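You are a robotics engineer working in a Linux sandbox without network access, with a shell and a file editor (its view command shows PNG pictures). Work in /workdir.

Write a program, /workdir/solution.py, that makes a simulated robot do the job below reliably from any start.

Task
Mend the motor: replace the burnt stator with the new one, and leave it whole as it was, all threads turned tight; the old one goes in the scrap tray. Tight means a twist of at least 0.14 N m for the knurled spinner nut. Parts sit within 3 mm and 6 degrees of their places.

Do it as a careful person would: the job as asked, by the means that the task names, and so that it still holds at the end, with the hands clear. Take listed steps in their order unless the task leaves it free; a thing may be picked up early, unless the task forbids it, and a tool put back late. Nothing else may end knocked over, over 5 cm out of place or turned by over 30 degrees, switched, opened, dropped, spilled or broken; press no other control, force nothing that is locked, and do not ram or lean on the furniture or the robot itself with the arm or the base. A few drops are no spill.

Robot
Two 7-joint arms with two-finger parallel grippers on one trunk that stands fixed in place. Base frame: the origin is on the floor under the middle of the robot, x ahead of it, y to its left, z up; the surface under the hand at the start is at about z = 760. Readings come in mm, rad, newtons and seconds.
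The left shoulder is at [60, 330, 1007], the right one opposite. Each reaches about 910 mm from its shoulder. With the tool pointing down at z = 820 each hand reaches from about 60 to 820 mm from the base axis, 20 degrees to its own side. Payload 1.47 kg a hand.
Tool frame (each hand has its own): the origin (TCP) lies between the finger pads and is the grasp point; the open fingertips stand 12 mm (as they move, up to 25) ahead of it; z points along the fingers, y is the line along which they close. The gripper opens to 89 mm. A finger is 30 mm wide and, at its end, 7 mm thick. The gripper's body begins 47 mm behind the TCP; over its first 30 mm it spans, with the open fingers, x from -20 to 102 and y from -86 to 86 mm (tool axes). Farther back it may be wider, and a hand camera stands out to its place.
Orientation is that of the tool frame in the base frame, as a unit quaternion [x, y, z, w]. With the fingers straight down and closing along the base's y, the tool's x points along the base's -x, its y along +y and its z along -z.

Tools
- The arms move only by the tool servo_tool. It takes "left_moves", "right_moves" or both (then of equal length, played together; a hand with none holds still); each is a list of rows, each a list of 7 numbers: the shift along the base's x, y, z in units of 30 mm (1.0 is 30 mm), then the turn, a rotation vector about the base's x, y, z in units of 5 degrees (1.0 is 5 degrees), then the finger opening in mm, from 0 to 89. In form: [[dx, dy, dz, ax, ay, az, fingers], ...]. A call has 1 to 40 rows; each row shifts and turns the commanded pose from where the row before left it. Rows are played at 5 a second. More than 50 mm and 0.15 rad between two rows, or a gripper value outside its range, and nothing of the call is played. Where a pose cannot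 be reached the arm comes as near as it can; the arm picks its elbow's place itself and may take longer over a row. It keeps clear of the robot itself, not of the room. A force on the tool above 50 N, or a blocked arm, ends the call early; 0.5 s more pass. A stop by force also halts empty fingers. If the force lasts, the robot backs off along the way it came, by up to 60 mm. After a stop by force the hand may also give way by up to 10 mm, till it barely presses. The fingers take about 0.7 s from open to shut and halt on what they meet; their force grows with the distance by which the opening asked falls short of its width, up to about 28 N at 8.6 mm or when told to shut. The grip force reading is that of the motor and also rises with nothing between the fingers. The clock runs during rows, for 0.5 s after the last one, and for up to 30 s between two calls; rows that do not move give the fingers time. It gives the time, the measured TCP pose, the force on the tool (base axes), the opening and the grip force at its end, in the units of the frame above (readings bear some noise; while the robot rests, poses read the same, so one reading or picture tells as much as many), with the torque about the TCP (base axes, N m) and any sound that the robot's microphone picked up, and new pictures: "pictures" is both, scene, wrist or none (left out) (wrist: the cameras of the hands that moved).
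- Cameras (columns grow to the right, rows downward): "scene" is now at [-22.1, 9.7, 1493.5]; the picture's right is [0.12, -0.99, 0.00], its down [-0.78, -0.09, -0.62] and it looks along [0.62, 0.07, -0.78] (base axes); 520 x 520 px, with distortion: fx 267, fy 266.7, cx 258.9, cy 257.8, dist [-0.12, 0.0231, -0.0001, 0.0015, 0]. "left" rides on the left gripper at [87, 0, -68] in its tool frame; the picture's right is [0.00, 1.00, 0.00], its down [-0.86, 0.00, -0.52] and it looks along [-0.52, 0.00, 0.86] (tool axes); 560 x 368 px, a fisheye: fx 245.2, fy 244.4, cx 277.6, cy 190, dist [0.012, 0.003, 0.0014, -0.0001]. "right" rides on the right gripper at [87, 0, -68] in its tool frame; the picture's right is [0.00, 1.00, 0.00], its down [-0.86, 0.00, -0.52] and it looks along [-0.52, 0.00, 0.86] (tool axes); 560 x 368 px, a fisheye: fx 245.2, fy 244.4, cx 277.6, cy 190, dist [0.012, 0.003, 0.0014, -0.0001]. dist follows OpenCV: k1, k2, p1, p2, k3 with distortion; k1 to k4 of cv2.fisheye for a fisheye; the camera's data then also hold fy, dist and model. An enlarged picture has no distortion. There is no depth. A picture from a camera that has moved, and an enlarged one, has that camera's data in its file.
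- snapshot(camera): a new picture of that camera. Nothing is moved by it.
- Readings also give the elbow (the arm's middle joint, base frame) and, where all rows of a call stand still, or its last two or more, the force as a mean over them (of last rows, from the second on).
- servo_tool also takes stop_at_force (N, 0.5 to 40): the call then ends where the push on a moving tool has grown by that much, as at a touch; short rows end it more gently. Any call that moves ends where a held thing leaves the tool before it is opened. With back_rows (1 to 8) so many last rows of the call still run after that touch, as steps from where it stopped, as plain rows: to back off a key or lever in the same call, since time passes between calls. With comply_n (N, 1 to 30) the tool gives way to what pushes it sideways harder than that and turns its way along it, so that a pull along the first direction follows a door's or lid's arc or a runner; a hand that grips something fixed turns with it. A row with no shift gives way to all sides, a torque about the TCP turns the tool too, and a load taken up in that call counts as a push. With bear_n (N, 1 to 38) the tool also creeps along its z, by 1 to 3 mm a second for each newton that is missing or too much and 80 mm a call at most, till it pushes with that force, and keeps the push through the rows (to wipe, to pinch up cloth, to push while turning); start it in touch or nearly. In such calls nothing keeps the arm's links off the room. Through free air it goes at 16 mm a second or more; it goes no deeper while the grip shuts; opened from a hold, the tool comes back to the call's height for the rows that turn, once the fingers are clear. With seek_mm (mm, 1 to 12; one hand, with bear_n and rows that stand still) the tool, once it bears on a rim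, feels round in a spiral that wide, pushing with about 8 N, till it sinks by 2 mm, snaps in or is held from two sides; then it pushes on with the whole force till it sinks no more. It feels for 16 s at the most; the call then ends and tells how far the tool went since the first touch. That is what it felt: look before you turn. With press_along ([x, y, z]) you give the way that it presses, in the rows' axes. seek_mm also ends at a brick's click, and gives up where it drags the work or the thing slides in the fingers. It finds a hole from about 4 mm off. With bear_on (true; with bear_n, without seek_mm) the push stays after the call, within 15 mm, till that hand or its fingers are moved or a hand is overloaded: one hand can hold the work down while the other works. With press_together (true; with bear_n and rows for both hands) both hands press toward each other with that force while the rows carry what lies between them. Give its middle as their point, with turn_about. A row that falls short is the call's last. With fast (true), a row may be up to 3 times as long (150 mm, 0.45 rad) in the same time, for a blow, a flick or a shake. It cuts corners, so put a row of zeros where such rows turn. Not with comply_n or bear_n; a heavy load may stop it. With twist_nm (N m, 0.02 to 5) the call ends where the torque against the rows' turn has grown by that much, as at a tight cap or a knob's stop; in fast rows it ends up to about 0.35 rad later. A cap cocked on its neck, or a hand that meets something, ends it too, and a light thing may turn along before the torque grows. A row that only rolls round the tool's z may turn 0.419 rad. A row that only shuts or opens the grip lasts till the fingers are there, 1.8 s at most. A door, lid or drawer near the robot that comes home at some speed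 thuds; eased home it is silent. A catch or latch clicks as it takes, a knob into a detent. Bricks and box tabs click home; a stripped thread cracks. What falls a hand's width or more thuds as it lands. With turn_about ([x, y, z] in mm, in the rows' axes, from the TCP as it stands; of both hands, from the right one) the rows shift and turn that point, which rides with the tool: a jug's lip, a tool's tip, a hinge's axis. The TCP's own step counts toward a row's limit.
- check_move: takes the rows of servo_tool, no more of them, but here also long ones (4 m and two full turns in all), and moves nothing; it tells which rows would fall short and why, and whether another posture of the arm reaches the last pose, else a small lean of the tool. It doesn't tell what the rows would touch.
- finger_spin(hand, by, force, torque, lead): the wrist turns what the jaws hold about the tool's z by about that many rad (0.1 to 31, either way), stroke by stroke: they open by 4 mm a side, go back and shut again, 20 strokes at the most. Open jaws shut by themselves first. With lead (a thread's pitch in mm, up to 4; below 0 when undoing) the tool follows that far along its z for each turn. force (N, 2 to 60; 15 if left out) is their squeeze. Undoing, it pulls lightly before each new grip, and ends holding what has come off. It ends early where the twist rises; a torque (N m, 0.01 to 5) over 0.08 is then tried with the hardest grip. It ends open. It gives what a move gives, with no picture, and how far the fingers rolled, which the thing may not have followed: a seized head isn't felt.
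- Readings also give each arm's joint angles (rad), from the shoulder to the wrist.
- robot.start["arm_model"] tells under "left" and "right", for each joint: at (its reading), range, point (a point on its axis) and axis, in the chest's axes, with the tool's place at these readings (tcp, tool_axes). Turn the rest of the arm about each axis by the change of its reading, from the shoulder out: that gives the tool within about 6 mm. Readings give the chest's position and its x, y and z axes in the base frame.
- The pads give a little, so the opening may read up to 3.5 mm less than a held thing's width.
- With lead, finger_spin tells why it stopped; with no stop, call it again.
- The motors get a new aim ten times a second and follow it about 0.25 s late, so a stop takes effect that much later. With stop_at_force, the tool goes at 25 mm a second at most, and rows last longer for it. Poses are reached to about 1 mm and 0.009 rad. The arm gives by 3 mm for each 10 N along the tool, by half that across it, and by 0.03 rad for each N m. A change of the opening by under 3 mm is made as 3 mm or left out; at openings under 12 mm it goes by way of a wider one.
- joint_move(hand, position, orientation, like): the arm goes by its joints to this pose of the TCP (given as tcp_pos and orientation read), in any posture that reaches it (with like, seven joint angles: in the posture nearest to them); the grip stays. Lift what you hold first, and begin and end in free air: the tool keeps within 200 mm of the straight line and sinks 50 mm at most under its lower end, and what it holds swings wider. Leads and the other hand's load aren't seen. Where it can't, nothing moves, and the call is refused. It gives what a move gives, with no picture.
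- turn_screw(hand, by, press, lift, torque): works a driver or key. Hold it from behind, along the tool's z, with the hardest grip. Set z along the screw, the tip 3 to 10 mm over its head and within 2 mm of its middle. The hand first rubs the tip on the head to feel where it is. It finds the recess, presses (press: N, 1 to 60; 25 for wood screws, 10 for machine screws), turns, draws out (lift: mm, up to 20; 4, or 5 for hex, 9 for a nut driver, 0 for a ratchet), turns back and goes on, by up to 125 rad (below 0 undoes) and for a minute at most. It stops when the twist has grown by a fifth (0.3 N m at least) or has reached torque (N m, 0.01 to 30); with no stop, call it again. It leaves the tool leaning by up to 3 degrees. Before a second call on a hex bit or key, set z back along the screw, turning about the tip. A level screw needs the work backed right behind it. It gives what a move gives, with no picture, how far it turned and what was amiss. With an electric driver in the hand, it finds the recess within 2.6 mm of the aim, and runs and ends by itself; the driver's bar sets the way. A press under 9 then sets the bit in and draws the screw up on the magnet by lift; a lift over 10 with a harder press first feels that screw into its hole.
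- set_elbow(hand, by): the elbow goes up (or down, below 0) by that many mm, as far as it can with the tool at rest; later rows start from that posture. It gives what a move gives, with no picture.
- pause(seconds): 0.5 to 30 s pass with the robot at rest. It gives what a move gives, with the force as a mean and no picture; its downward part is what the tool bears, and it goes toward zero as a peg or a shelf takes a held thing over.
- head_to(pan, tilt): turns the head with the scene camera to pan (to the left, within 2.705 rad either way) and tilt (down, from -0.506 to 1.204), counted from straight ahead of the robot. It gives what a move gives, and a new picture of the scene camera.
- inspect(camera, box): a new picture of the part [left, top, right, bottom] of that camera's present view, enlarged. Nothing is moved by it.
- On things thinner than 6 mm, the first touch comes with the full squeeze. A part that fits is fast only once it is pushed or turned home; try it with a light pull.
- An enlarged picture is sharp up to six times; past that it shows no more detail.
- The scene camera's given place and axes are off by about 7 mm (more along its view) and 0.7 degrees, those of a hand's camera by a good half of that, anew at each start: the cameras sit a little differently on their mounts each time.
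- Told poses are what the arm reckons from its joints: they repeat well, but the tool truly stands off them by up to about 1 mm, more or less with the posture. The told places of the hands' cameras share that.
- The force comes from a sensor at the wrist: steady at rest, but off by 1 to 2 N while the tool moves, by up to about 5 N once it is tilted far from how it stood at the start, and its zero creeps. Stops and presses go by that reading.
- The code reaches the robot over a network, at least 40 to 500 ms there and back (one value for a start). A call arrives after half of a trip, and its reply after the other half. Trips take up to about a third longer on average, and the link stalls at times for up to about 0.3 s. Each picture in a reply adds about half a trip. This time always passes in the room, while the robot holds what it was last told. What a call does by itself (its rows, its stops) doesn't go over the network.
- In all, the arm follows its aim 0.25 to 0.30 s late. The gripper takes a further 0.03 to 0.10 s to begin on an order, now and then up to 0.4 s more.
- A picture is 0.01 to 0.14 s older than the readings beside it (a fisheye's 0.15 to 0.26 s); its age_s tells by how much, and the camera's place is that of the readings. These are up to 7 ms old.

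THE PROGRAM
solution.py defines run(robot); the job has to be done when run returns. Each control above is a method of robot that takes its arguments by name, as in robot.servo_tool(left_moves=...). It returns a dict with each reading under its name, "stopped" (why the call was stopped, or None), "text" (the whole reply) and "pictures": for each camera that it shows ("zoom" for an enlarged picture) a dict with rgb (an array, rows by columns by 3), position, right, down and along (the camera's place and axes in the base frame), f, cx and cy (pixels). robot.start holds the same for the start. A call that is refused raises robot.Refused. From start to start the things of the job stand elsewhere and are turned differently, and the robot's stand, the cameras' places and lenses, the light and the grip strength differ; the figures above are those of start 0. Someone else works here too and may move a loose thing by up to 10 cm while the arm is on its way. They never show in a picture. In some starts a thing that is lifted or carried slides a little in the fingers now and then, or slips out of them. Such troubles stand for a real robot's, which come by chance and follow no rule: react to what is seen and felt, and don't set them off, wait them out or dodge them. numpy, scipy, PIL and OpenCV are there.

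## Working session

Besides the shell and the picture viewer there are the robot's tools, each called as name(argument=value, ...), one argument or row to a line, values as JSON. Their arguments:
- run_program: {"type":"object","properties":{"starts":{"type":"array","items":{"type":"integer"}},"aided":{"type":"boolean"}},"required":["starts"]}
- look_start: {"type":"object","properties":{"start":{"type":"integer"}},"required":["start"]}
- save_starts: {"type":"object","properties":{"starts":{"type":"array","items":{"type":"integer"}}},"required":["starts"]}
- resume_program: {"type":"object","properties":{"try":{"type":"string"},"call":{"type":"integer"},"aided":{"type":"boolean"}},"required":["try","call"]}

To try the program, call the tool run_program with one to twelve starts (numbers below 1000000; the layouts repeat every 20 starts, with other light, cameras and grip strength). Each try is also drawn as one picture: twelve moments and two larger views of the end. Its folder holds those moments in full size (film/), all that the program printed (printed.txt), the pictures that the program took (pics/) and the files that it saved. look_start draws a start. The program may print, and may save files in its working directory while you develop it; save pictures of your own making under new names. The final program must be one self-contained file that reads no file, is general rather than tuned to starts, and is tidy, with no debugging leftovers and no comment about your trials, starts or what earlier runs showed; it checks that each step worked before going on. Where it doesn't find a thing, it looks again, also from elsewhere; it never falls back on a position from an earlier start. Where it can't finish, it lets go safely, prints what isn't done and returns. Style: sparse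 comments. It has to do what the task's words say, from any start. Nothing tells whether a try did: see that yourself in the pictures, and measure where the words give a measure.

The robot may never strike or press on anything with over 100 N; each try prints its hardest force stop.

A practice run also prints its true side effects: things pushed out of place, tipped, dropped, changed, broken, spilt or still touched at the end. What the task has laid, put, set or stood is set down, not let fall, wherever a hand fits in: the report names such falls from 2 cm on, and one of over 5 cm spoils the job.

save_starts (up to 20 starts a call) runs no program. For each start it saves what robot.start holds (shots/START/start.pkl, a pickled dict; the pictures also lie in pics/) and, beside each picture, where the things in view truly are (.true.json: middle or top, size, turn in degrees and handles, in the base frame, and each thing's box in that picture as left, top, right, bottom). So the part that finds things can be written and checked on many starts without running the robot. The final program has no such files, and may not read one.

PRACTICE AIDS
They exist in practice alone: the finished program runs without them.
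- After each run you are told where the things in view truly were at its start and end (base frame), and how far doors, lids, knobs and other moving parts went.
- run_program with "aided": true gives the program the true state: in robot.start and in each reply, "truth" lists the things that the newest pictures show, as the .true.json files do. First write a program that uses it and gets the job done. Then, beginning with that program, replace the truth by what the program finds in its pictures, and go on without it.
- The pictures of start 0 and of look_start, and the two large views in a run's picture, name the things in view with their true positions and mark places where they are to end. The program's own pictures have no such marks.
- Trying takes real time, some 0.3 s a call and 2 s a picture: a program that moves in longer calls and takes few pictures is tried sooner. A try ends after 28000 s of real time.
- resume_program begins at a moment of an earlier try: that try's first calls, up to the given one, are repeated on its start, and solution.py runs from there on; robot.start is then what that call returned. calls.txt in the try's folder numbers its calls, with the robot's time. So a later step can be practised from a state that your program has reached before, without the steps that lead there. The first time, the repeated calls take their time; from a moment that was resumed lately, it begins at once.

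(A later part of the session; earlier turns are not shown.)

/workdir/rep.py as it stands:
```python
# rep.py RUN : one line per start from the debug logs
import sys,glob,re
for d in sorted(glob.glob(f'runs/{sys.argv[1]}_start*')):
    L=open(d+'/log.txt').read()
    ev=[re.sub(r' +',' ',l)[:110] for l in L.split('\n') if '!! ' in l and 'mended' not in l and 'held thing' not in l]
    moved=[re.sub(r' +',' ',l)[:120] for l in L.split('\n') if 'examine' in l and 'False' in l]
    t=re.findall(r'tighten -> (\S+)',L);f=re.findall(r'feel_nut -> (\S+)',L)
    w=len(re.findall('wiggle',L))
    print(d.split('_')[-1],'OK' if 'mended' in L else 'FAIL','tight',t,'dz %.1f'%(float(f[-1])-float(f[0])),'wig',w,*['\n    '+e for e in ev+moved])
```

run_program(
  starts=[172,173,174,175,176,177,178,179,180,181,182,183],
  aided=true,
)

```text
start 172: the program ran to its end; ended at 467 s after 325 calls; force stops 0; side effects: none; picture: runs/038_start172/film.png
truly, at the start (base frame, mm): new stator middle [612.0, 123.0, 777.0], turned -71.0 degrees; motor bell middle [557.0, 246.0, 831.0], turned -90.0 degrees; long carbon propeller middle [557.0, 246.0, 849.0], turned -90.0 degrees; red drive washer middle [557.0, 246.0, 859.0], turned -90.0 degrees; knurled spinner nut middle [557.0, 246.0, 877.0], turned -90.0 degrees; burnt stator middle [557.0, 246.0, 828.0], turned -90.0 degrees; scrap tray top [577.0, -16.0, 773.0], turned -90.0 degrees; thrust stand middle [557.0, 246.0, 821.0], turned -90.0 degrees; teal kit board middle [557.0, 246.0, 764.0], turned -90.0 degrees; scrap tray middle [577.0, -16.0, 781.0], turned -90.0 degrees; motor leaflet middle [775.0, 246.0, 875.0], turned -90.0 degrees; lid middle [734.0, -5.0, 866.0], turned -90.0 degrees
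truly, at the end (base frame, mm): new stator middle [557.0, 245.0, 828.0], turned -60.0 degrees; motor bell middle [557.0, 245.0, 831.0], turned -91.0 degrees; long carbon propeller middle [557.0, 245.0, 849.0], turned -91.0 degrees; red drive washer middle [557.0, 245.0, 859.0], turned -108.0 degrees; knurled spinner nut middle [557.0, 246.0, 877.0], turned -39.0 degrees; burnt stator middle [578.0, -20.0, 781.0], turned -180.0 degrees; scrap tray top [577.0, -16.0, 773.0], turned -90.0 degrees; memory card middle [461.0, 704.0, 765.0], turned -3.0 degrees; thrust stand middle [557.0, 246.0, 821.0], turned -90.0 degrees; memory card middle [488.0, 704.0, 765.0], turned 0.0 degrees; teal kit board middle [557.0, 246.0, 764.0], turned -90.0 degrees; memory card middle [515.0, 704.0, 765.0], turned 3.0 degrees
truly, parts that move: yaw stick turns from 0 (shut) to 25 (open) degrees: -0 at the start, -0 to -0 on the way, -0 at the end; rear left drone arm turns from 0 (shut) to 52 (open) degrees: 52 at the start, 52 to 52 on the way, 52 at the end; throttle stick turns from 0 (shut) to 25 (open) degrees: -0 at the start, -0 to -0 on the way, -0 at the end; dotted left-hand rear propeller turns from 0 (shut) to 360 (open) degrees: -0 at the start, -0 to -0 on the way, -0 at the end; TEST button slides from 0 (shut) to 2 (open) mm: -0 at the start, -0 to -0 on the way, -0 at the end
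308 Again: the propeller is turned
464 The motor is mended

start 173: the program ran to its end; ended at 763 s after 444 calls; force stops 0; side effects: none; picture: runs/038_start173/film.png
truly, at the start (base frame, mm): new stator middle [705.0, -85.0, 777.0], turned 10.0 degrees; motor bell middle [657.0, 46.0, 831.0], turned -90.0 degrees; long carbon propeller middle [657.0, 46.0, 849.0], turned -90.0 degrees; red drive washer middle [657.0, 46.0, 859.0], turned -90.0 degrees; knurled spinner nut middle [657.0, 46.0, 877.0], turned -90.0 degrees; scrap tray top [677.0, -216.0, 773.0], turned -90.0 degrees; scrap tray middle [677.0, -216.0, 781.0], turned -90.0 degrees; thrust stand middle [657.0, 46.0, 821.0], turned -90.0 degrees; teal kit board middle [657.0, 46.0, 764.0], turned -90.0 degrees
truly, at the end (base frame, mm): new stator middle [656.0, 46.0, 828.0], turned -60.0 degrees; motor bell middle [656.0, 46.0, 831.0], turned -91.0 degrees; long carbon propeller middle [656.0, 47.0, 849.0], turned -91.0 degrees; red drive washer middle [656.0, 46.0, 859.0], turned -105.0 degrees; knurled spinner nut middle [656.0, 47.0, 877.0], turned -51.0 degrees; burnt stator middle [677.0, -215.0, 781.0], turned -10.0 degrees; scrap tray top [676.0, -216.0, 773.0], turned -90.0 degrees; memory card middle [561.0, 504.0, 765.0], turned -3.0 degrees; memory card middle [588.0, 504.0, 765.0], turned 0.0 degrees; memory card middle [615.0, 504.0, 765.0], turned 3.0 degrees
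truly, parts that move: yaw stick turns from 0 (shut) to 25 (open) degrees: -0 at the start, -0 to -0 on the way, -0 at the end; throttle stick turns from 0 (shut) to 25 (open) degrees: -0 at the start, -0 to -0 on the way, -0 at the end; TEST button slides from 0 (shut) to 2 (open) mm: -0 at the start, -0 to -0 on the way, -0 at the end
458 Again: the propeller is turned
483 Again: the propeller is turned
540 Again: the propeller did not go onto the shaft
758 The motor is mended

start 174: the program ran to its end; ended at 527 s after 350 calls; force stops 0; side effects: none; picture: runs/038_start174/film.png
truly, at the start (base frame, mm): new stator middle [615.0, -112.0, 777.0], turned -29.0 degrees; motor bell middle [607.0, 46.0, 831.0], turned -90.0 degrees; long carbon propeller middle [607.0, 46.0, 849.0], turned -90.0 degrees; red drive washer middle [607.0, 46.0, 859.0], turned -90.0 degrees; knurled spinner nut middle [607.0, 46.0, 877.0], turned -90.0 degrees; burnt stator middle [607.0, 46.0, 828.0], turned -90.0 degrees; scrap tray top [627.0, -216.0, 773.0], turned -90.0 degrees; thrust stand middle [607.0, 46.0, 821.0], turned -90.0 degrees; teal kit board middle [607.0, 46.0, 764.0], turned -90.0 degrees; scrap tray middle [627.0, -216.0, 781.0], turned -90.0 degrees; motor leaflet middle [825.0, 46.0, 875.0], turned -90.0 degrees
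truly, at the end (base frame, mm): new stator middle [608.0, 45.0, 828.0], turned -30.0 degrees; motor bell middle [608.0, 45.0, 831.0], turned -91.0 degrees; long carbon propeller middle [608.0, 45.0, 849.0], turned -91.0 degrees; red drive washer middle [608.0, 46.0, 859.0], turned -90.0 degrees; knurled spinner nut middle [607.0, 45.0, 877.0], turned -59.0 degrees; burnt stator middle [625.0, -217.0, 781.0], turned 0.0 degrees; scrap tray top [627.0, -216.0, 773.0], turned -90.0 degrees; memory card middle [511.0, 504.0, 765.0], turned -3.0 degrees; memory card middle [538.0, 504.0, 765.0], turned 0.0 degrees; memory card middle [565.0, 504.0, 765.0], turned 3.0 degrees; usb stick middle [632.0, 504.0, 768.0], turned 6.0 degrees; parts tray middle [632.0, 577.0, 777.0], turned 0.0 degrees
truly, parts that move: yaw stick turns from 0 (shut) to 25 (open) degrees: -0 at the start, -0 to -0 on the way, -0 at the end; throttle stick turns from 0 (shut) to 25 (open) degrees: -0 at the start, -0 to -0 on the way, -0 at the end; TEST button slides from 0 (shut) to 2 (open) mm: -0 at the start, -0 to -0 on the way, -0 at the end
523 The motor is mended

start 175: the program ran to its end; ended at 515 s after 313 calls; force stops 0; side effects: none; picture: runs/038_start175/film.png
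truly, at the start (base frame, mm): new stator middle [703.0, 40.0, 777.0], turned -176.0 degrees; motor bell middle [607.0, 46.0, 831.0], turned -90.0 degrees; long carbon propeller middle [607.0, 46.0, 849.0], turned -90.0 degrees; knurled spinner nut middle [607.0, 46.0, 877.0], turned -90.0 degrees; scrap tray top [573.0, -114.0, 773.0], turned -51.0 degrees; scrap tray middle [573.0, -114.0, 781.0], turned -51.0 degrees; thrust stand middle [607.0, 46.0, 821.0], turned -90.0 degrees
truly, at the end (base frame, mm): new stator middle [607.0, 46.0, 828.0], turned 60.0 degrees; motor bell middle [607.0, 46.0, 831.0], turned -90.0 degrees; long carbon propeller middle [607.0, 46.0, 849.0], turned -90.0 degrees; red drive washer middle [607.0, 47.0, 859.0], turned -90.0 degrees; knurled spinner nut middle [607.0, 46.0, 877.0], turned -27.0 degrees; burnt stator middle [573.0, -112.0, 781.0], turned -139.0 degrees; scrap tray top [573.0, -114.0, 773.0], turned -51.0 degrees; memory card middle [511.0, 504.0, 765.0], turned -3.0 degrees; memory card middle [538.0, 504.0, 765.0], turned 0.0 degrees; memory card middle [565.0, 504.0, 765.0], turned 3.0 degrees; usb stick middle [632.0, 504.0, 768.0], turned 6.0 degrees; parts tray middle [632.0, 577.0, 777.0], turned 0.0 degrees
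truly, parts that move: rear left drone arm turns from 0 (shut) to 52 (open) degrees: 52 at the start, 52 to 52 on the way, 52 at the end; dotted left-hand rear propeller turns from 0 (shut) to 360 (open) degrees: -0 at the start, -0 to -0 on the way, -0 at the end; throttle stick turns from 0 (shut) to 25 (open) degrees: -0 at the start, -0 to -0 on the way, -0 at the end
510 The motor is mended

start 176: the program ran to its end; ended at 528 s after 330 calls; force stops 0; side effects: none; picture: runs/038_start176/film.png
truly, at the start (base frame, mm): new stator middle [495.0, 15.0, 777.0], turned -64.0 degrees; motor bell middle [507.0, 146.0, 831.0], turned -90.0 degrees; long carbon propeller middle [507.0, 146.0, 849.0], turned -90.0 degrees; knurled spinner nut middle [507.0, 146.0, 877.0], turned -90.0 degrees; burnt stator middle [507.0, 146.0, 828.0], turned -90.0 degrees; scrap tray top [527.0, -116.0, 773.0], turned -90.0 degrees; thrust stand middle [507.0, 146.0, 821.0], turned -90.0 degrees; teal kit board middle [507.0, 146.0, 764.0], turned -90.0 degrees; scrap tray middle [527.0, -116.0, 781.0], turned -90.0 degrees; lid middle [684.0, -105.0, 866.0], turned -90.0 degrees; propeller tub middle [684.0, -105.0, 814.0], turned -90.0 degrees
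truly, at the end (base frame, mm): new stator middle [507.0, 146.0, 828.0], turned -60.0 degrees; motor bell middle [508.0, 147.0, 831.0], turned -92.0 degrees; long carbon propeller middle [508.0, 147.0, 849.0], turned -92.0 degrees; red drive washer middle [508.0, 147.0, 859.0], turned -90.0 degrees; knurled spinner nut middle [507.0, 147.0, 877.0], turned -18.0 degrees; burnt stator middle [529.0, -114.0, 781.0], turned 0.0 degrees; scrap tray top [527.0, -116.0, 773.0], turned -90.0 degrees; memory card middle [411.0, 604.0, 765.0], turned -3.0 degrees; memory card middle [438.0, 604.0, 765.0], turned 0.0 degrees; memory card middle [465.0, 604.0, 765.0], turned 3.0 degrees; usb stick middle [532.0, 604.0, 768.0], turned 6.0 degrees; parts tray middle [532.0, 677.0, 777.0], turned 0.0 degrees
truly, parts that move: yaw stick turns from 0 (shut) to 25 (open) degrees: -0 at the start, -0 to -0 on the way, -0 at the end; rear left drone arm turns from 0 (shut) to 52 (open) degrees: 52 at the start, 52 to 52 on the way, 52 at the end; throttle stick turns from 0 (shut) to 25 (open) degrees: -0 at the start, -0 to -0 on the way, -0 at the end; dotted left-hand rear propeller turns from 0 (shut) to 360 (open) degrees: -0 at the start, -0 to -0 on the way, -0 at the end; TEST button slides from 0 (shut) to 2 (open) mm: -0 at the start, -0 to -0 on the way, -0 at the end
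523 The motor is mended

start 177: the program ran to its end; ended at 553 s after 335 calls; force stops 0; side effects: none; picture: runs/038_start177/film.png
truly, at the start (base frame, mm): new stator middle [448.0, -36.0, 774.0], turned -108.0 degrees; motor bell middle [557.0, 146.0, 831.0], turned -90.0 degrees; long carbon propeller middle [557.0, 146.0, 849.0], turned -90.0 degrees; red drive washer middle [557.0, 146.0, 859.0], turned -90.0 degrees; knurled spinner nut middle [557.0, 146.0, 877.0], turned -90.0 degrees; scrap tray top [596.0, -5.0, 773.0], turned -109.0 degrees; scrap tray middle [596.0, -5.0, 781.0], turned -109.0 degrees; thrust stand middle [557.0, 146.0, 821.0], turned -90.0 degrees; teal kit board middle [557.0, 146.0, 764.0], turned -90.0 degrees; lid middle [734.0, -105.0, 866.0], turned -90.0 degrees
truly, at the end (base frame, mm): new stator middle [557.0, 146.0, 828.0], turned -120.0 degrees; motor bell middle [557.0, 146.0, 831.0], turned -90.0 degrees; long carbon propeller middle [557.0, 146.0, 849.0], turned -90.0 degrees; red drive washer middle [556.0, 146.0, 859.0], turned -90.0 degrees; knurled spinner nut middle [557.0, 146.0, 877.0], turned -30.0 degrees; burnt stator middle [596.0, -7.0, 781.0], turned -50.0 degrees; scrap tray top [596.0, -5.0, 773.0], turned -109.0 degrees; memory card middle [461.0, 604.0, 765.0], turned -3.0 degrees; memory card middle [488.0, 604.0, 765.0], turned 0.0 degrees; memory card middle [515.0, 604.0, 765.0], turned 3.0 degrees; usb stick middle [582.0, 604.0, 768.0], turned 6.0 degrees
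truly, parts that move: yaw stick turns from 0 (shut) to 25 (open) degrees: -0 at the start, -0 to -0 on the way, -0 at the end; rear left drone arm turns from 0 (shut) to 52 (open) degrees: 52 at the start, 52 to 52 on the way, 52 at the end; throttle stick turns from 0 (shut) to 25 (open) degrees: -0 at the start, -0 to -0 on the way, -0 at the end
291 Again: the new stator is turned
549 The motor is mended

start 178: the program ran to its end; ended at 467 s after 312 calls; force stops 0; side effects: none; picture: runs/038_start178/film.png
truly, at the start (base frame, mm): new stator middle [519.0, -21.0, 777.0], turned -129.0 degrees; motor bell middle [607.0, 146.0, 831.0], turned -90.0 degrees; long carbon propeller middle [607.0, 146.0, 849.0], turned -90.0 degrees; red drive washer middle [607.0, 146.0, 859.0], turned -90.0 degrees; knurled spinner nut middle [607.0, 146.0, 877.0], turned -90.0 degrees; scrap tray top [606.0, -22.0, 773.0], turned -95.0 degrees; scrap tray middle [606.0, -22.0, 781.0], turned -95.0 degrees; lid middle [784.0, -105.0, 866.0], turned -90.0 degrees; thrust stand middle [607.0, 146.0, 821.0], turned -90.0 degrees; teal kit board middle [607.0, 146.0, 764.0], turned -90.0 degrees; propeller tub middle [784.0, -105.0, 814.0], turned -90.0 degrees
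truly, at the end (base frame, mm): new stator middle [607.0, 146.0, 828.0], turned -60.0 degrees; motor bell middle [607.0, 146.0, 831.0], turned -90.0 degrees; long carbon propeller middle [606.0, 146.0, 849.0], turned -90.0 degrees; red drive washer middle [607.0, 146.0, 859.0], turned -72.0 degrees; knurled spinner nut middle [607.0, 146.0, 877.0], turned -30.0 degrees; burnt stator middle [606.0, -23.0, 781.0], turned 176.0 degrees; scrap tray top [606.0, -22.0, 773.0], turned -95.0 degrees; memory card middle [511.0, 604.0, 765.0], turned -3.0 degrees; memory card middle [538.0, 604.0, 765.0], turned 0.0 degrees; memory card middle [565.0, 604.0, 765.0], turned 3.0 degrees
truly, parts that move: yaw stick turns from 0 (shut) to 25 (open) degrees: -0 at the start, -0 to -0 on the way, -0 at the end; remote's POWER button slides from 0 (shut) to 2 (open) mm: -0 at the start, -0 to -0 on the way, -0 at the end; rear left drone arm turns from 0 (shut) to 52 (open) degrees: 52 at the start, 52 to 52 on the way, 52 at the end; throttle stick turns from 0 (shut) to 25 (open) degrees: -0 at the start, -0 to -0 on the way, -0 at the end
463 The motor is mended

start 179: the program ran to its end; ended at 564 s after 350 calls; force stops 0; side effects: none; picture: runs/038_start179/film.png
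truly, at the start (base frame, mm): new stator middle [667.0, 88.0, 777.0], turned -34.0 degrees; motor bell middle [657.0, 196.0, 831.0], turned -90.0 degrees; long carbon propeller middle [657.0, 196.0, 849.0], turned -90.0 degrees; knurled spinner nut middle [657.0, 196.0, 877.0], turned -90.0 degrees; scrap tray top [677.0, -66.0, 773.0], turned -90.0 degrees; thrust stand middle [657.0, 196.0, 821.0], turned -90.0 degrees; teal kit board middle [657.0, 196.0, 764.0], turned -90.0 degrees
truly, at the end (base frame, mm): new stator middle [657.0, 195.0, 828.0], turned -60.0 degrees; motor bell middle [657.0, 196.0, 831.0], turned -88.0 degrees; long carbon propeller middle [657.0, 195.0, 849.0], turned -89.0 degrees; red drive washer middle [658.0, 195.0, 859.0], turned -89.0 degrees; knurled spinner nut middle [657.0, 195.0, 877.0], turned -26.0 degrees; burnt stator middle [677.0, -68.0, 781.0], turned -30.0 degrees; scrap tray top [677.0, -67.0, 773.0], turned -90.0 degrees; memory card middle [561.0, 654.0, 765.0], turned -3.0 degrees
truly, parts that move: yaw stick turns from 0 (shut) to 25 (open) degrees: -0 at the start, -0 to -0 on the way, -0 at the end; throttle stick turns from 0 (shut) to 25 (open) degrees: -0 at the start, -0 to -0 on the way, -0 at the end; TEST button slides from 0 (shut) to 2 (open) mm: -0 at the start, -0 to -0 on the way, -0 at the end
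334 Again: the bell is turned
560 The motor is mended

start 180: the program ran to its end; ended at 585 s after 315 calls; force stops 0; side effects: none; picture: runs/038_start180/film.png
truly, at the start (base frame, mm): new stator middle [460.0, 29.0, 777.0], turned -173.0 degrees; motor bell middle [557.0, 146.0, 831.0], turned -90.0 degrees; long carbon propeller middle [557.0, 146.0, 849.0], turned -90.0 degrees; red drive washer middle [557.0, 146.0, 859.0], turned -90.0 degrees; knurled spinner nut middle [557.0, 146.0, 877.0], turned -90.0 degrees; burnt stator middle [557.0, 146.0, 828.0], turned -90.0 degrees; scrap tray top [577.0, -116.0, 773.0], turned -90.0 degrees; thrust stand middle [557.0, 146.0, 821.0], turned -90.0 degrees; scrap tray middle [577.0, -116.0, 781.0], turned -90.0 degrees; teal kit board middle [557.0, 146.0, 764.0], turned -90.0 degrees; lid middle [734.0, -105.0, 866.0], turned -90.0 degrees; yaw stick middle [795.0, 375.0, 810.0], turned to -0.0 degrees (shut 0.0, open 25.0); memory card middle [488.0, 604.0, 765.0], turned 0.0 degrees; memory card middle [461.0, 604.0, 765.0], turned -3.0 degrees; motor leaflet middle [775.0, 146.0, 875.0], turned -90.0 degrees; memory card middle [515.0, 604.0, 765.0], turned 3.0 degrees
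truly, at the end (base frame, mm): new stator middle [556.0, 146.0, 828.0], turned -179.0 degrees; motor bell middle [556.0, 146.0, 831.0], turned -90.0 degrees; long carbon propeller middle [556.0, 145.0, 849.0], turned -90.0 degrees; red drive washer middle [556.0, 146.0, 859.0], turned -90.0 degrees; knurled spinner nut middle [556.0, 146.0, 877.0], turned -28.0 degrees; burnt stator middle [576.0, -119.0, 781.0], turned 180.0 degrees; scrap tray top [577.0, -116.0, 773.0], turned -90.0 degrees; memory card middle [461.0, 604.0, 765.0], turned -3.0 degrees; memory card middle [488.0, 604.0, 765.0], turned 0.0 degrees; memory card middle [515.0, 604.0, 765.0], turned 3.0 degrees; usb stick middle [582.0, 604.0, 768.0], turned 6.0 degrees
truly, parts that move: yaw stick turns from 0 (shut) to 25 (open) degrees: -0 at the start, -0 to -0 on the way, -0 at the end; rear left drone arm turns from 0 (shut) to 52 (open) degrees: 52 at the start, 52 to 52 on the way, 52 at the end; throttle stick turns from 0 (shut) to 25 (open) degrees: -0 at the start, -0 to -0 on the way, -0 at the end; TEST button slides from 0 (shut) to 2 (open) mm: -0 at the start, -0 to -0 on the way, -0 at the end
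580 The motor is mended

start 181: the program ran to its end; ended at 470 s after 307 calls; force stops 0; side effects: none; picture: runs/038_start181/film.png
truly, at the start (base frame, mm): new stator middle [439.0, 42.0, 777.0], turned -164.0 degrees; motor bell middle [507.0, 146.0, 831.0], turned -90.0 degrees; long carbon propeller middle [507.0, 146.0, 849.0], turned -90.0 degrees; red drive washer middle [507.0, 146.0, 859.0], turned -90.0 degrees; knurled spinner nut middle [507.0, 146.0, 877.0], turned -90.0 degrees; burnt stator middle [507.0, 146.0, 828.0], turned -90.0 degrees; scrap tray top [488.0, -65.0, 773.0], turned -125.0 degrees; scrap tray middle [488.0, -65.0, 781.0], turned -125.0 degrees; lid middle [684.0, -105.0, 866.0], turned -90.0 degrees; propeller tub middle [684.0, -105.0, 814.0], turned -90.0 degrees; thrust stand middle [507.0, 146.0, 821.0], turned -90.0 degrees; teal kit board middle [507.0, 146.0, 764.0], turned -90.0 degrees; remote's COMPASS button middle [697.0, 399.0, 793.0], slid to -0.0 (shut 0.0, open 2.0); remote's LEVEL button middle [693.0, 427.0, 793.0], slid to -0.0 (shut 0.0, open 2.0); memory card middle [411.0, 604.0, 765.0], turned -3.0 degrees; memory card middle [438.0, 604.0, 765.0], turned 0.0 degrees
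truly, at the end (base frame, mm): new stator middle [507.0, 146.0, 828.0], turned -150.0 degrees; motor bell middle [507.0, 146.0, 831.0], turned -91.0 degrees; long carbon propeller middle [507.0, 146.0, 849.0], turned -91.0 degrees; red drive washer middle [507.0, 146.0, 859.0], turned -91.0 degrees; knurled spinner nut middle [507.0, 146.0, 877.0], turned -6.0 degrees; burnt stator middle [489.0, -67.0, 781.0], turned 150.0 degrees; scrap tray top [488.0, -65.0, 773.0], turned -125.0 degrees; memory card middle [411.0, 604.0, 765.0], turned -3.0 degrees; memory card middle [438.0, 604.0, 765.0], turned 0.0 degrees; memory card middle [465.0, 604.0, 765.0], turned 3.0 degrees; usb stick middle [532.0, 604.0, 768.0], turned 6.0 degrees; parts tray middle [532.0, 677.0, 777.0], turned 0.0 degrees
truly, parts that move: remote's COMPASS button slides from 0 (shut) to 2 (open) mm: -0 at the start, -0 to -0 on the way, -0 at the end; remote's LEVEL button slides from 0 (shut) to 2 (open) mm: -0 at the start, -0 to -0 on the way, -0 at the end; remote's MOTORS button slides from 0 (shut) to 2 (open) mm: -0 at the start, -0 to -0 on the way, -0 at the end; remote's POWER button slides from 0 (shut) to 2 (open) mm: -0 at the start, -0 to -0 on the way, -0 at the end; yaw stick turns from 0 (shut) to 25 (open) degrees: -0 at the start, -0 to -0 on the way, -0 at the end; camera tilt slider slides from 0 (shut) to 32 (open) mm: 0 at the start, 0 to 0 on the way, 0 at the end; throttle stick turns from 0 (shut) to 25 (open) degrees: -0 at the start, -0 to -0 on the way, -0 at the end; dotted left-hand rear propeller turns from 0 (shut) to 360 (open) degrees: -0 at the start, -0 to -0 on the way, -0 at the end
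466 The motor is mended

start 182: the program ran to its end; ended at 664 s after 449 calls; force stops 0; side effects: none; picture: runs/038_start182/film.png
truly, at the start (base frame, mm): new stator middle [562.0, 200.0, 777.0], turned 101.0 degrees; motor bell middle [657.0, 246.0, 831.0], turned -90.0 degrees; long carbon propeller middle [657.0, 246.0, 849.0], turned -90.0 degrees; knurled spinner nut middle [657.0, 246.0, 877.0], turned -90.0 degrees; scrap tray top [677.0, -16.0, 773.0], turned -90.0 degrees; thrust stand middle [657.0, 246.0, 821.0], turned -90.0 degrees; teal kit board middle [657.0, 246.0, 764.0], turned -90.0 degrees; scrap tray middle [677.0, -16.0, 781.0], turned -90.0 degrees
truly, at the end (base frame, mm): new stator middle [657.0, 246.0, 828.0], turned 91.0 degrees; motor bell middle [657.0, 246.0, 831.0], turned -90.0 degrees; long carbon propeller middle [657.0, 245.0, 849.0], turned -90.0 degrees; red drive washer middle [657.0, 246.0, 859.0], turned -90.0 degrees; knurled spinner nut middle [657.0, 246.0, 877.0], turned -68.0 degrees; burnt stator middle [673.0, -19.0, 781.0], turned -180.0 degrees; scrap tray top [677.0, -16.0, 773.0], turned -90.0 degrees
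truly, parts that move: yaw stick turns from 0 (shut) to 25 (open) degrees: -0 at the start, -0 to -0 on the way, -0 at the end; throttle stick turns from 0 (shut) to 25 (open) degrees: -0 at the start, -0 to -0 on the way, -0 at the end; TEST button slides from 0 (shut) to 2 (open) mm: -0 at the start, -0 to -0 on the way, -0 at the end
373 Again: the propeller did not go onto the shaft
495 Again: the propeller had to come off for the spinner nut to be picked up
660 The motor is mended

start 183: the program ran to its end; ended at 507 s after 325 calls; force stops 0; side effects: none; picture: runs/038_start183/film.png
truly, at the start (base frame, mm): new stator middle [438.0, 40.0, 777.0], turned 120.0 degrees; motor bell middle [457.0, 196.0, 831.0], turned -90.0 degrees; long carbon propeller middle [457.0, 196.0, 849.0], turned -90.0 degrees; red drive washer middle [457.0, 196.0, 859.0], turned -90.0 degrees; knurled spinner nut middle [457.0, 196.0, 877.0], turned -90.0 degrees; burnt stator middle [457.0, 196.0, 828.0], turned -90.0 degrees; scrap tray top [477.0, -66.0, 773.0], turned -90.0 degrees; lid middle [634.0, -55.0, 866.0], turned -90.0 degrees; scrap tray middle [477.0, -66.0, 781.0], turned -90.0 degrees; propeller tub middle [634.0, -55.0, 814.0], turned -90.0 degrees; thrust stand middle [457.0, 196.0, 821.0], turned -90.0 degrees; motor leaflet middle [675.0, 196.0, 875.0], turned -90.0 degrees; teal kit board middle [457.0, 196.0, 764.0], turned -90.0 degrees; mug middle [740.0, -172.0, 807.0], turned 0.0 degrees; dotted left-hand rear propeller middle [799.0, -26.0, 802.0], turned to -0.0 degrees (shut 0.0, open 360.0); dotted left-hand rear propeller middle [799.0, -26.0, 801.0], turned to -0.1 degrees (shut 0.0, open 360.0)
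truly, at the end (base frame, mm): new stator middle [457.0, 196.0, 828.0], turned 119.0 degrees; motor bell middle [456.0, 196.0, 831.0], turned -91.0 degrees; long carbon propeller middle [457.0, 196.0, 849.0], turned -91.0 degrees; red drive washer middle [456.0, 196.0, 859.0], turned -77.0 degrees; knurled spinner nut middle [456.0, 196.0, 877.0], turned 16.0 degrees; burnt stator middle [475.0, -66.0, 781.0], turned -7.0 degrees; scrap tray top [477.0, -66.0, 773.0], turned -90.0 degrees; memory card middle [361.0, 654.0, 765.0], turned -3.0 degrees; memory card middle [388.0, 654.0, 765.0], turned 0.0 degrees; memory card middle [415.0, 654.0, 765.0], turned 3.0 degrees; usb stick middle [482.0, 654.0, 768.0], turned 6.0 degrees; thrust stand middle [456.0, 196.0, 821.0], turned -90.0 degrees; teal kit board middle [457.0, 196.0, 764.0], turned -90.0 degrees; drone battery middle [630.0, -410.0, 769.0], turned -96.0 degrees; parts tray middle [482.0, 727.0, 777.0], turned 0.0 degrees
truly, parts that move: dotted left-hand rear propeller turns from 0 (shut) to 360 (open) degrees: -0 at the start, -0 to -0 on the way, -0 at the end; dotted left-hand rear propeller turns from 0 (shut) to 360 (open) degrees: -0.1 at the start, -0.1 to -0.1 on the way, -0.1 at the end; remote's COMPASS button slides from 0 (shut) to 2 (open) mm: -0 at the start, -0 to -0 on the way, -0 at the end; yaw stick turns from 0 (shut) to 25 (open) degrees: -0 at the start, -0 to -0 on the way, -0 at the end; remote's LEVEL button slides from 0 (shut) to 2 (open) mm: -0 at the start, -0 to -0 on the way, -0 at the end; remote's MOTORS button slides from 0 (shut) to 2 (open) mm: -0 at the start, -0 to -0 on the way, -0 at the end; camera tilt slider slides from 0 (shut) to 32 (open) mm: 0 at the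 start, 0 to 0 on the way, 0 at the end; remote's POWER button slides from 0 (shut) to 2 (open) mm: -0 at the start, -0 to -0 on the way, -0 at the end
121 Again: the spinner nut slipped out of the fingers
504 The motor is mended
```

```bash
cd /workdir && python rep.py 038; cat lg.sh; ./lg.sh 038 173 400 600 'screws|see_stand' | cut -c1-210
```

```text
start172 OK tight ['0.27'] dz -0.2 wig 2 
     308.5 #214 !! Again: the propeller is turned
start173 OK tight ['0.32'] dz 0.3 wig 14 
     457.6 #257 !! Again: the propeller is turned 
     483.1 #276 !! Again: the propeller is turned 
     540.5 #310 !! Again: the propeller did not go onto the shaft
start174 OK tight ['0.36'] dz 0.6 wig 3
start175 OK tight ['0.33'] dz -0.2 wig 1
start176 OK tight ['0.28'] dz -0.2 wig 11
start177 OK tight ['0.34'] dz -0.2 wig 2 
     291.1 #169 !! Again: the new stator is turned
start178 OK tight ['0.29'] dz -0.1 wig 4
start179 OK tight ['0.28'] dz 0.2 wig 2 
     333.9 #201 !! Again: the bell is turned
start180 OK tight ['0.33'] dz 0.0 wig 4
start181 OK tight ['0.32'] dz 0.0 wig 3
start182 OK tight ['0.26'] dz -1.2 wig 8 
     373.3 #246 !! Again: the propeller did not go onto the shaft 
     494.8 #333 !! Again: the propeller had to come off for the spinner nut to be picked up 
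     424.8 #290 examine L nut -> False [660.3 405.3 783.1] yaw -93.0 tilt 0.0 T ([709.0, 335.0, 783.0], -110.0, 0)
start183 OK tight ['0.26'] dz -0.1 wig 1 
     119.8 #75 !! SOUND ['heard: thud'] 
     120.9 #76 !! Again: the spinner nut slipped out of the fingers
#!/bin/bash
# lg.sh run start t0 t1 [exclude]
awk -v a=$3 -v b=$4 '$1>=a && $1<=b' runs/$1_start$2/log.txt | grep -vE "${5:-search|regrip_nut}" | sed 's/  */ /g; s/\.0\([],]\)/\1/g; s/ -> None//; s/0000*[0-9] / /' | cut -c1-150
 407.9 #227 find_tray R -> _ [ 676.3 -215.4 769.2] 88 [677, -216, 781]
 411.9 #230 search burnt 1 q 0.75 [ 677.6 -214.8 779.5] d [ 1.3 0.6 -1.6] tilt 0.9
 411.9 #230 examine R burnt -> True [ 677.7 -214. 781.2] yaw -10.2 tilt 0.0 T ([678, -215, 781], -10, 0)
 411.9 #230 > mount propeller
 423.0 #235 search propeller 1 q 0.75 [595.7 253.3 773.8] d [-0.7 -0.6 -0.9] tilt 0.6
 423.0 #235 examine L propeller -> True [595.7 253.8 774.7] yaw 86.9 tilt 0.0 T ([596, 255, 774], -94, 0)
 428.2 #237 lower -> -0.30 [595.6 254.5 795.3] [-0.2 -0.4 0. ]
 430.6 #239 grasp L propeller w 22.0 yaw -93 off [-0.6 0. 20.6]
 436.4 #244 search propeller 1 q 0.45 [654.6 42.8 906.8] d [-0.9 -1.4 -0.1] tilt 1.4
 436.4 #244 regard L -> True [-1.9 -0.9 20.6] tilt 0.4 w 22.0 pos [655.6 44.8 927.5] T ([656, 46, 907], -94, 1)
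 441.3 #246 lower -> 28.40 [657.4 46.3 898.7] [ 0. -0.7 1.1]
 445.2 #248 wiggle 0.9 [656.3 45.1 897. ] [ 0.9 -2. -0.7]
 447.2 #249 lower -> 12.40 [656.6 45.3 882.7] [ 0.5 -0.6 0.3]
 451.1 #251 wiggle 0.9 [656.6 45.4 880.5] [ 0. -0.5 -0.1]
 452.9 #252 lower -> -1.00 [656.7 45.1 869.3] [ 0.2 -0.1 1.9]
 452.9 #252 thread propeller -> -1.00 [656.7 45.1 869.3] [ 0.2 -0.1 1.9]
 457.6 #257 search shaft 1 q 0.56 [655.9 44.3 861.2] d [ 0.2 0.2 -0. ] tilt 0.0
 457.6 #257 search propeller 1 q 0.46 [655.9 44.4 849.1] d [-0.1 0.1 -0.6] tilt 0.0
 457.6 #257 on_shaft propeller -> -0.63 [656. 44.3] yaw 85.8 T ([657, 46, 849], -94, 0)
 457.6 #257 !! Again: the propeller is turned
 457.6 #257 > mount propeller
 461.1 #261 search shaft 1 q 0.53 [656. 44.4 861.2] d [0. 0.1 0. ] tilt 0.0
 461.1 #261 search propeller 1 q 0.51 [655.9 44.5 849.4] d [-0.1 0.1 -0.3] tilt 0.0
 461.1 #261 on_shaft propeller -> -0.33 [656. 44.4] yaw 85.8 T ([657, 46, 849], -94, 0)
 466.9 #263 lower -> -0.10 [655.2 44. 870.5] [-0.2 -0.3 -0.1]
 470.8 #265 grasp L propeller w 22.0 yaw -94 off [-0. -0. 21.]
 473.1 #269 search propeller 1 q 0.45 [654.3 43.5 905.2] d [-0.8 -0.9 -0.5] tilt 1.0
 473.1 #269 regard L -> True [-0.4 -0.9 21. ] tilt 0.4 w 22.0 pos [655.3 44.4 926.7] T ([655, 46, 906], -88, 0)
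 478.7 #271 lower -> -0.30 [656.6 44.4 870.4] [-0.4 0. 2.4]
 478.7 #271 thread propeller -> -0.30 [656.6 44.4 870.4] [-0.4 0. 2.4]
 483.1 #276 search shaft 1 q 0.56 [655.7 44.6 861.2] d [-0.3 0.1 -0. ] tilt 0.0
 483.1 #276 search propeller 1 q 0.50 [655.5 44.5 849.5] d [-0.2 -0. -0.2] tilt 0.0
 483.1 #276 on_shaft propeller -> -0.19 [655.7 44.5] yaw 92.9 T ([656, 46, 849], -88, 0)
 483.1 #276 !! Again: the propeller is turned
 483.1 #276 > mount propeller
 486.6 #280 search shaft 1 q 0.53 [655.7 44.6 861.2] d [ 0. 0. -0.] tilt 0.0
 486.6 #280 search propeller 1 q 0.51 [655.5 44.6 849.5] d [-0.2 -0. -0.2] tilt 0.0
 486.6 #280 on_shaft propeller -> -0.18 [655.7 44.6] yaw 92.9 T ([656, 46, 849], -88, 0)
 492.3 #282 lower -> -0.90 [655.2 44.4 869.7] [-0.1 -0.5 0. ]
 496.3 #284 grasp L propeller w 22.0 yaw -87 off [ 0.3 -0. 20.9]
 498.8 #288 search propeller 1 q 0.47 [654. 43.9 907.1] d [-1. -0.9 0.6] tilt 1.4
 498.8 #288 regard L -> True [-1.2 -1. 20.9] tilt 0.4 w 22.0 pos [655.1 44.6 927.4] T ([655, 46, 907], -94, 0)
 503.7 #290 lower -> 12.20 [656.7 45.1 882.8] [ 0.2 -1.3 1.3]
 507.5 #292 wiggle 0.9 [656.8 45.2 882.8] [-0.1 -2. 3.2]
 508.8 #293 lower -> 12.20 [656.7 45.2 882.8] [ 0.7 -3. 0.8]
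 512.6 #295 wiggle 1.45 [656.6 45.2 882.8] [ 1.1 -3.8 3. ]
 513.9 #296 lower -> 12.20 [656.6 45.2 882.8] [ 1.1 -3.1 0.5]
 517.8 #298 wiggle 2.0 [656.7 45.4 882.8] [ 1.5 -5.2 2.4]
 519.0 #299 lower -> 12.20 [656.6 45.3 882.8] [ 1.1 -3. 0.5]
 522.9 #301 wiggle 2.55 [656.7 45.6 882.8] [ 2.4 -5.9 2.4]
 524.1 #302 lower -> 12.20 [656.6 45.6 882.8] [ 1.4 -3.7 0.7]
 528.0 #304 wiggle 3.1 [656.6 45.6 882.9] [ 1. -5.3 2.8]
 529.2 #305 lower -> 12.30 [656.4 45.7 882.9] [ 1.8 -4.6 1. ]
 529.2 #305 thread propeller -> 12.30 [656.4 45.7 882.9] [ 1.8 -4.6 1. ]
 531.3 #306 > set_aside propeller
 531.3 #306 > put L [595.9 254.5 769.2]
 538.6 #309 lower -> -0.71 [597.3 254.9 794.9] [-0.2 0.1 0.9]
 540.5 #310 !! Again: the propeller did not go onto the shaft
 540.5 #310 > mount propeller
 542.8 #313 search propeller 1 q 0.74 [596.7 254.9 773.9] d [ 0.3 1. -0.8] tilt 0.6
 542.8 #313 examine L propeller -> True [596.6 255.3 774.7] yaw 82.0 tilt 0.0 T ([597, 257, 774], -99, 0)
 547.8 #315 lower -> 0.20 [595.8 255.2 795.8] [ 0.2 -0.5 0.3]
 550.2 #317 grasp L propeller w 22.0 yaw -98 off [ 0.2 0. 21.3]
 555.3 #322 search propeller 1 q 0.46 [653.4 43. 904.4] d [-0.9 -1.8 -1.2] tilt 0.4
 555.3 #322 regard L -> True [-0.4 -0.9 21.3] tilt 0.3 w 22.0 pos [654.3 44.6 926.9] T ([654, 46, 905], -91, 0)
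 560.7 #324 lower -> -0.00 [656.3 45.2 871. ] [-0.2 -0.2 2.8]
 560.7 #324 thread propeller -> 0.00 [656.3 45.2 871. ] [-0.2 -0.2 2.8]
 565.1 #329 search shaft 1 q 0.58 [655.4 44.9 861.2] d [-0.3 0.3 -0. ] tilt 0.0
 565.1 #329 search propeller 1 q 0.53 [655.2 44.9 849.1] d [-0.2 -0. -0.6] tilt 0.0
 565.1 #329 on_shaft propeller -> -0.55 [655.4 44.9] yaw 89.6 T ([656, 47, 849], -91, 0)
 565.1 #329 > mount washer
 570.0 #332 search washer 1 q 0.87 [660.4 261.1 772.5] d [-0.9 0.4 -0.7] tilt 0.3
 570.0 #332 examine L washer -> True [660.4 261.5 773.2] yaw -0.1 tilt 0.0 T ([661, 263, 773], -90, 0)
 575.1 #334 lower -> 0.10 [659.9 261.6 795.4] [ 0.2 -0.6 0.6]
 577.5 #336 grasp L washer w 22.0 yaw -90 off [ 0.1 0. 22.4]
 583.3 #341 search washer 1 q 0.70 [654.6 44. 905.4] d [-1.1 -1.8 0.7] tilt 0.6
 583.3 #341 regard L -> True [-2.5 -1.1 22.4] tilt 0.2 w 21.3 pos [655.7 45.8 927.1] T ([656, 47, 907], -105, 0)
 588.3 #343 lower -> 15.10 [656.6 47.4 896.7] [-0.1 -0.3 0.9]
 592.3 #345 wiggle 0.9 [656.1 47.6 896.6] [ 1.2 -1. 3.2]
 593.6 #346 lower -> 15.10 [656.2 47.6 896.7] [ 0. -0.3 0.7]
 597.5 #348 wiggle 1.45 [656.6 47.2 896.6] [ 1.2 -0.7 3.9]
 598.8 #349 lower -> 15.00 [656.4 47.3 896.6] [-0.2 -0.5 1.2]
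```

```bash
cd /workdir && for a in "172 280 330" "177 260 320" "179 300 360" "182 325 375"; do echo == $a; ./lg.sh 038 $a 'screws|see_stand|search' | grep -E "examine|grasp|regard|on_shaft|wiggle|thread|Again"; done; echo; grep -h "wiggle" runs/038_start176/log.txt | cut -c1-100; grep -h "find_stand" runs/038*/log.txt | cut -c1-100
```

```text
== 172 280 330
 280.2 #191 examine L burnt -> True [577.9 -21.6 781.7] yaw 0.3 tilt 0.0 T ([578, -20, 781], -180, 0)
 285.9 #195 examine L propeller -> True [497.1 453.5 775.2] yaw 90.7 tilt 0.0 T ([496, 455, 774], -90, 0)
 292.0 #199 grasp L propeller w 22.1 yaw -89 off [ 0.6 0. 20.8]
 296.3 #204 regard L -> True [ 0.4 -0.1 20.8] tilt 0.2 w 22.1 pos [556.8 244.7 927.4] T ([556, 247, 906], -94, 0)
 303.4 #208 wiggle 0.9 [557.6 243.8 881.8] [-0.2 0.1 0.2]
 304.9 #209 thread propeller -> -0.41 [557.1 243.7 870.6] [-0.6 0.5 3.7]
 308.5 #214 on_shaft propeller -> 0.14 [557.5 244.5] yaw 86.0 T ([556, 246, 849], -95, 0)
 308.5 #214 !! Again: the propeller is turned
 311.2 #218 on_shaft propeller -> -0.23 [557.5 244.5] yaw 86.0 T ([556, 246, 849], -95, 0)
 319.4 #222 grasp L propeller w 22.1 yaw -94 off [-0.2 0. 20.8]
 321.2 #226 regard L -> True [ 0. 0. 20.8] tilt 0.3 w 22.1 pos [557.4 244.4 926.3] T ([557, 245, 905], -91, 1)
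 326.0 #228 thread propeller -> 0.00 [557.2 244.5 871. ] [0.2 0.4 1.2]
 329.8 #233 on_shaft propeller -> 0.16 [557.6 244.7] yaw 89.3 T ([556, 245, 849], -91, 0)
== 177 260 320
 261.0 #150 examine L new -> True [447.8 -37. 772.7] yaw 1.0 tilt 19.5 T ([448, -36, 774], -107, 20)
 269.6 #154 grasp L new w 39.5 yaw -90 off [-0.7 -0. 19.4]
 274.4 #159 regard L -> True [-2. -0.2 19.4] tilt 0.1 w 39.5 pos [555.8 147.7 927.2] T ([556, 147, 909], -107, 1)
 284.1 #163 wiggle 0.9 [556.4 146.6 862.8] [ 1.7 -3.2 -1.3]
 286.5 #164 thread new -> -1.36 [556.7 146.6 846.1] [ 0.7 -2.8 -0.2]
 291.1 #169 on_shaft new -> -1.12 [556.4 146.2] yaw 12.3 T ([557, 146, 828], -107, 0)
 291.1 #169 !! Again: the new stator is turned
 294.4 #173 on_shaft new -> -1.11 [556.4 146.2] yaw 12.3 T ([557, 146, 828], -107, 0)
 306.3 #177 grasp L new w 40.0 yaw -90 off [ 0.4 -0. 19.2]
 309.7 #182 regard L -> True [ 0.7 -0.5 19.2] tilt 0.2 w 40.0 pos [556.4 145.6 928.7] T ([556, 146, 909], -120, 0)
 315.5 #184 thread new -> 0.30 [556.5 145. 847.6] [-0.4 -0.2 -0.3]
== 179 300 360
 300.9 #177 thread new -> 0.10 [657.5 194.8 847.4] [-0.1 0.4 1.4]
 305.2 #182 on_shaft new -> -1.32 [656.9 194.6] yaw 0.7 T ([657, 196, 828], -60, 0)
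 309.9 #185 examine L bell -> True [664.2 480.8 781.3] yaw -28.7 tilt 0.0 T ([665, 482, 781], -90, 0)
 317.5 #189 grasp L bell w 48.0 yaw -90 off [ 0.5 -0. 20.1]
 323.0 #194 regard L -> True [ 1.1 -0.5 20.1] tilt 0.2 w 47.7 pos [656.6 194.6 927.3] T ([656, 197, 907], -84, 0)
 328.6 #196 thread bell -> 0.50 [657.4 193.8 851.9] [-0.6 0.4 2.9]
 333.9 #201 on_shaft bell -> 0.17 [656.9 194.7] yaw -24.3 T ([657, 196, 831], -84, 0)
 333.9 #201 !! Again: the bell is turned
 336.8 #205 on_shaft bell -> 0.19 [656.9 194.7] yaw -24.3 T ([657, 196, 831], -84, 0)
 347.9 #209 grasp L bell w 47.7 yaw -90 off [ 0.6 -0. 19.7]
 349.9 #213 regard L -> True [ 0. -0.3 19.7] tilt 0.2 w 47.7 pos [656.5 194.2 926.7] T ([657, 196, 907], -88, 0)
 356.6 #215 thread bell -> -0.20 [657.4 194.6 850.8] [-0.1 0.8 0.8]
== 182 325 375
 328.2 #216 grasp L propeller w 22.0 yaw -90 off [ 0.5 -0. 21.3]
 332.7 #221 regard L -> True [ 1.1 -0.8 21.3] tilt 0.4 w 22.0 pos [655.5 244.8 927.7] T ([656, 245, 907], -90, 0)
 339.1 #225 wiggle 0.9 [656.4 244.8 898.5] [-0.6 1.2 -0.7]
 344.4 #228 wiggle 0.9 [656.6 244.8 883.8] [-2.9 2.8 4. ]
 348.8 #231 wiggle 1.45 [656.6 244.9 883.8] [-4.9 3.9 4.7]
 353.4 #234 wiggle 2.0 [656.6 244.7 883.8] [-2.7 4. 4.8]
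 357.9 #237 wiggle 2.55 [656.8 244.6 883.8] [-1.8 4.2 4.5]
 362.3 #240 wiggle 3.1 [656.8 244.3 883.9] [-3.2 5.4 5. ]
 363.4 #241 thread propeller -> 13.10 [656.7 244.3 884. ] [-1.5 2.5 1.4]
 373.3 #246 !! Again: the propeller did not go onto the shaft

 264.7 #159    wiggle -> None 0.9 [507.5 147.7 853.6] [ 3.5 -2.7 -1.4]
 295.6 #181    wiggle -> None 0.9 [507.3 147.6 883.3] [ 1.2 -2.7 -0.9]
 300.9 #184    wiggle -> None 0.9 [507.6 147.7 867.4] [ 0.4 -2.7 -0.8]
 342.5 #213    wiggle -> None 0.9 [508.3 147.7 883.7] [-1.4 -1.6  3.6]
 347.2 #216    wiggle -> None 1.4500000000000002 [508.2 147.9 883.7] [-1.  -2.1  3.9]
 351.9 #219    wiggle -> None 2.0 [508.4 147.5 883.7] [-2.1 -1.8  4.2]
 356.5 #222    wiggle -> None 2.5500000000000003 [507.8 147.8 881.6] [ 0.  -2.1 -1. ]
 385.8 #244    wiggle -> None 0.9 [508.1 147.7 883.9] [-0.9 -1.1  3.6]
 390.4 #247    wiggle -> None 1.4500000000000002 [508.3 147.5 883.7] [-3.5  0.1  9.1]
 395.0 #250    wiggle -> None 2.0 [508.2 147.4 881.4] [-1.9 -1.   5.8]
 424.6 #273     wiggle -> None 0.9 [507.  147.6 897.9] [-0.2 -0.4 -0.5]
  19.4 #15  find_stand -> None prop yaw 90.0
  23.4 #15  find_stand -> None prop yaw 89.9
  20.6 #15  find_stand -> None prop yaw 90.1
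  21.0 #15  find_stand -> None prop yaw 89.9
  22.9 #15  find_stand -> None prop yaw 89.6
  21.7 #15  find_stand -> None prop yaw 89.4
  21.3 #15  find_stand -> None prop yaw 90.2
  22.5 #15  find_stand -> None prop yaw 90.5
  25.3 #15  find_stand -> None prop yaw 89.6
  23.1 #15  find_stand -> None prop yaw 90.3
  18.9 #15  find_stand -> None prop yaw 90.0
  20.2 #15  find_stand -> None prop yaw 89.8
```

```bash
cd /workdir && ./lg.sh 038 182 375 420 'screws|see_stand|search' | grep -E "lower|regard|on_shaft|wiggle|thread|Again"; sed -n '/#22[2-9] /p;/#23[0-9] /p' runs/038_start182/cl.txt | cut -c1-130
```

```text
 380.0 #251 lower -> -0.40 [596.2 454.4 795.1] [-0.2 -0.1 0. ]
 386.7 #258 regard L -> True [ 0.7 -0.8 20.4] tilt 0.4 w 22.0 pos [656. 245.1 926.7] T ([657, 245, 907], -90, 0)
 390.5 #260 lower -> 12.60 [656.5 244.4 882.6] [-0.1 -0.1 0.4]
 393.9 #262 wiggle 0.9 [656.4 244.7 880.1] [-0.5 0.2 -0.2]
 395.7 #263 lower -> -0.50 [656.4 244.9 869.5] [0. 0. 0.5]
 395.7 #263 thread propeller -> -0.50 [656.4 244.9 869.5] [0. 0. 0.5]
 399.4 #268 on_shaft propeller -> 0.79 [655.4 245.7] yaw 89.7 T ([658, 245, 849], -90, 0)
 407.6 #273 lower -> 0.50 [659.3 460.4 795.7] [ 0. -0.1 0. ]
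 413.8 #280 regard L -> True [ 0.2 -0.8 22.9] tilt 0.2 w 22.0 pos [655. 246.1 927. ] T ([656, 246, 904], -90, 2)
 417.6 #282 lower -> -0.40 [656.4 245.6 881.6] [-0.1 0. 2.2]
 417.6 #282 thread washer -> -0.40 [656.4 245.6 881.6] [-0.1 0. 2.2]
334.4 #222 l servo 2 [656.7 243.1 908.2] F [-0.1  0.  -0.2] M [0.0, -0.02, 0.0] w 22.0 j7 118 el 407  
335.8 #223 l servo 11 [656.7 243.3 899.5] F [-0.3  0.1  0.6] M [0.02, 0.0, -0.01] w 22.0 j7 119 el 409 stopped in row 4 (left hand
336.6 #224 l servo 1 [656.5 244.3 899.6] F [ 0.1 -0.2 -0.3] M [0.03, 0.01, 0.0] w 22.0 j7 118 el 408  
339.1 #225 l servo 10 [656.4 244.8 898.5] F [-0.6  1.2 -0.7] M [0.04, 0.01, 0.0] w 22.0 j7 118 el 409  
340.8 #226 l servo 9 [656.3 244.9 883.8] F [-0.2  0.3  0.3] M [0.04, -0.01, 0.0] w 22.0 j7 119 el 412 stopped in row 5 (left hand)
341.8 #227 l servo 1 [656.4 244.8 883.9] F [-1.4  1.7  0.4] M [0.04, 0.03, 0.0] w 22.0 j7 120 el 411  
344.4 #228 l servo 10 [656.6 244.8 883.8] F [-2.9  2.8  4. ] M [0.08, 0.05, -0.01] w 22.0 j7 120 el 411  
345.4 #229 l servo 6 [656.5 244.7 883.8] F [-1.9  2.2  1.1] M [0.09, 0.02, -0.01] w 22.0 j7 120 el 412 stopped in row 3 (left hand
346.2 #230 l servo 1 [656.4 244.8 883.9] F [-3.4  2.9  0.9] M [0.07, 0.07, -0.01] w 22.0 j7 120 el 413  
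348.8 #231 l servo 10 [656.6 244.9 883.8] F [-4.9  3.9  4.7] M [0.14, 0.11, -0.01] w 22.0 j7 120 el 415  
350.0 #232 l servo 6 [656.6 244.8 883.9] F [-2.3  2.   1. ] M [0.08, 0.04, 0.0] w 22.0 j7 120 el 415 stopped in row 3 (left hand):
350.8 #233 l servo 1 [656.5 244.8 883.9] F [-1.2  3.2  0.9] M [0.1, 0.02, -0.01] w 22.0 j7 120 el 415  
353.4 #234 l servo 10 [656.6 244.7 883.8] F [-2.7  4.   4.8] M [0.11, 0.08, 0.0] w 22.0 j7 120 el 415  
354.5 #235 l servo 6 [656.6 244.6 883.8] F [-1.9  2.3  1.7] M [0.06, 0.05, -0.01] w 22.0 j7 121 el 415 stopped in row 3 (left hand
355.3 #236 l servo 1 [656.6 244.6 883.8] F [-1.5  4.7  1.3] M [0.1, 0.03, 0.0] w 22.0 j7 120 el 415  
357.9 #237 l servo 10 [656.8 244.6 883.8] F [-1.8  4.2  4.5] M [0.1, 0.06, -0.01] w 22.0 j7 120 el 416  
358.9 #238 l servo 6 [656.4 244.5 883.9] F [0.2 2.8 0.8] M [0.06, 0.02, -0.01] w 22.0 j7 120 el 417 stopped in row 2 (left hand): 
359.7 #239 l servo 1 [656.5 244.3 884. ] F [-0.9  4.8  1.8] M [0.08, 0.04, -0.01] w 22.0 j7 121 el 415  
```

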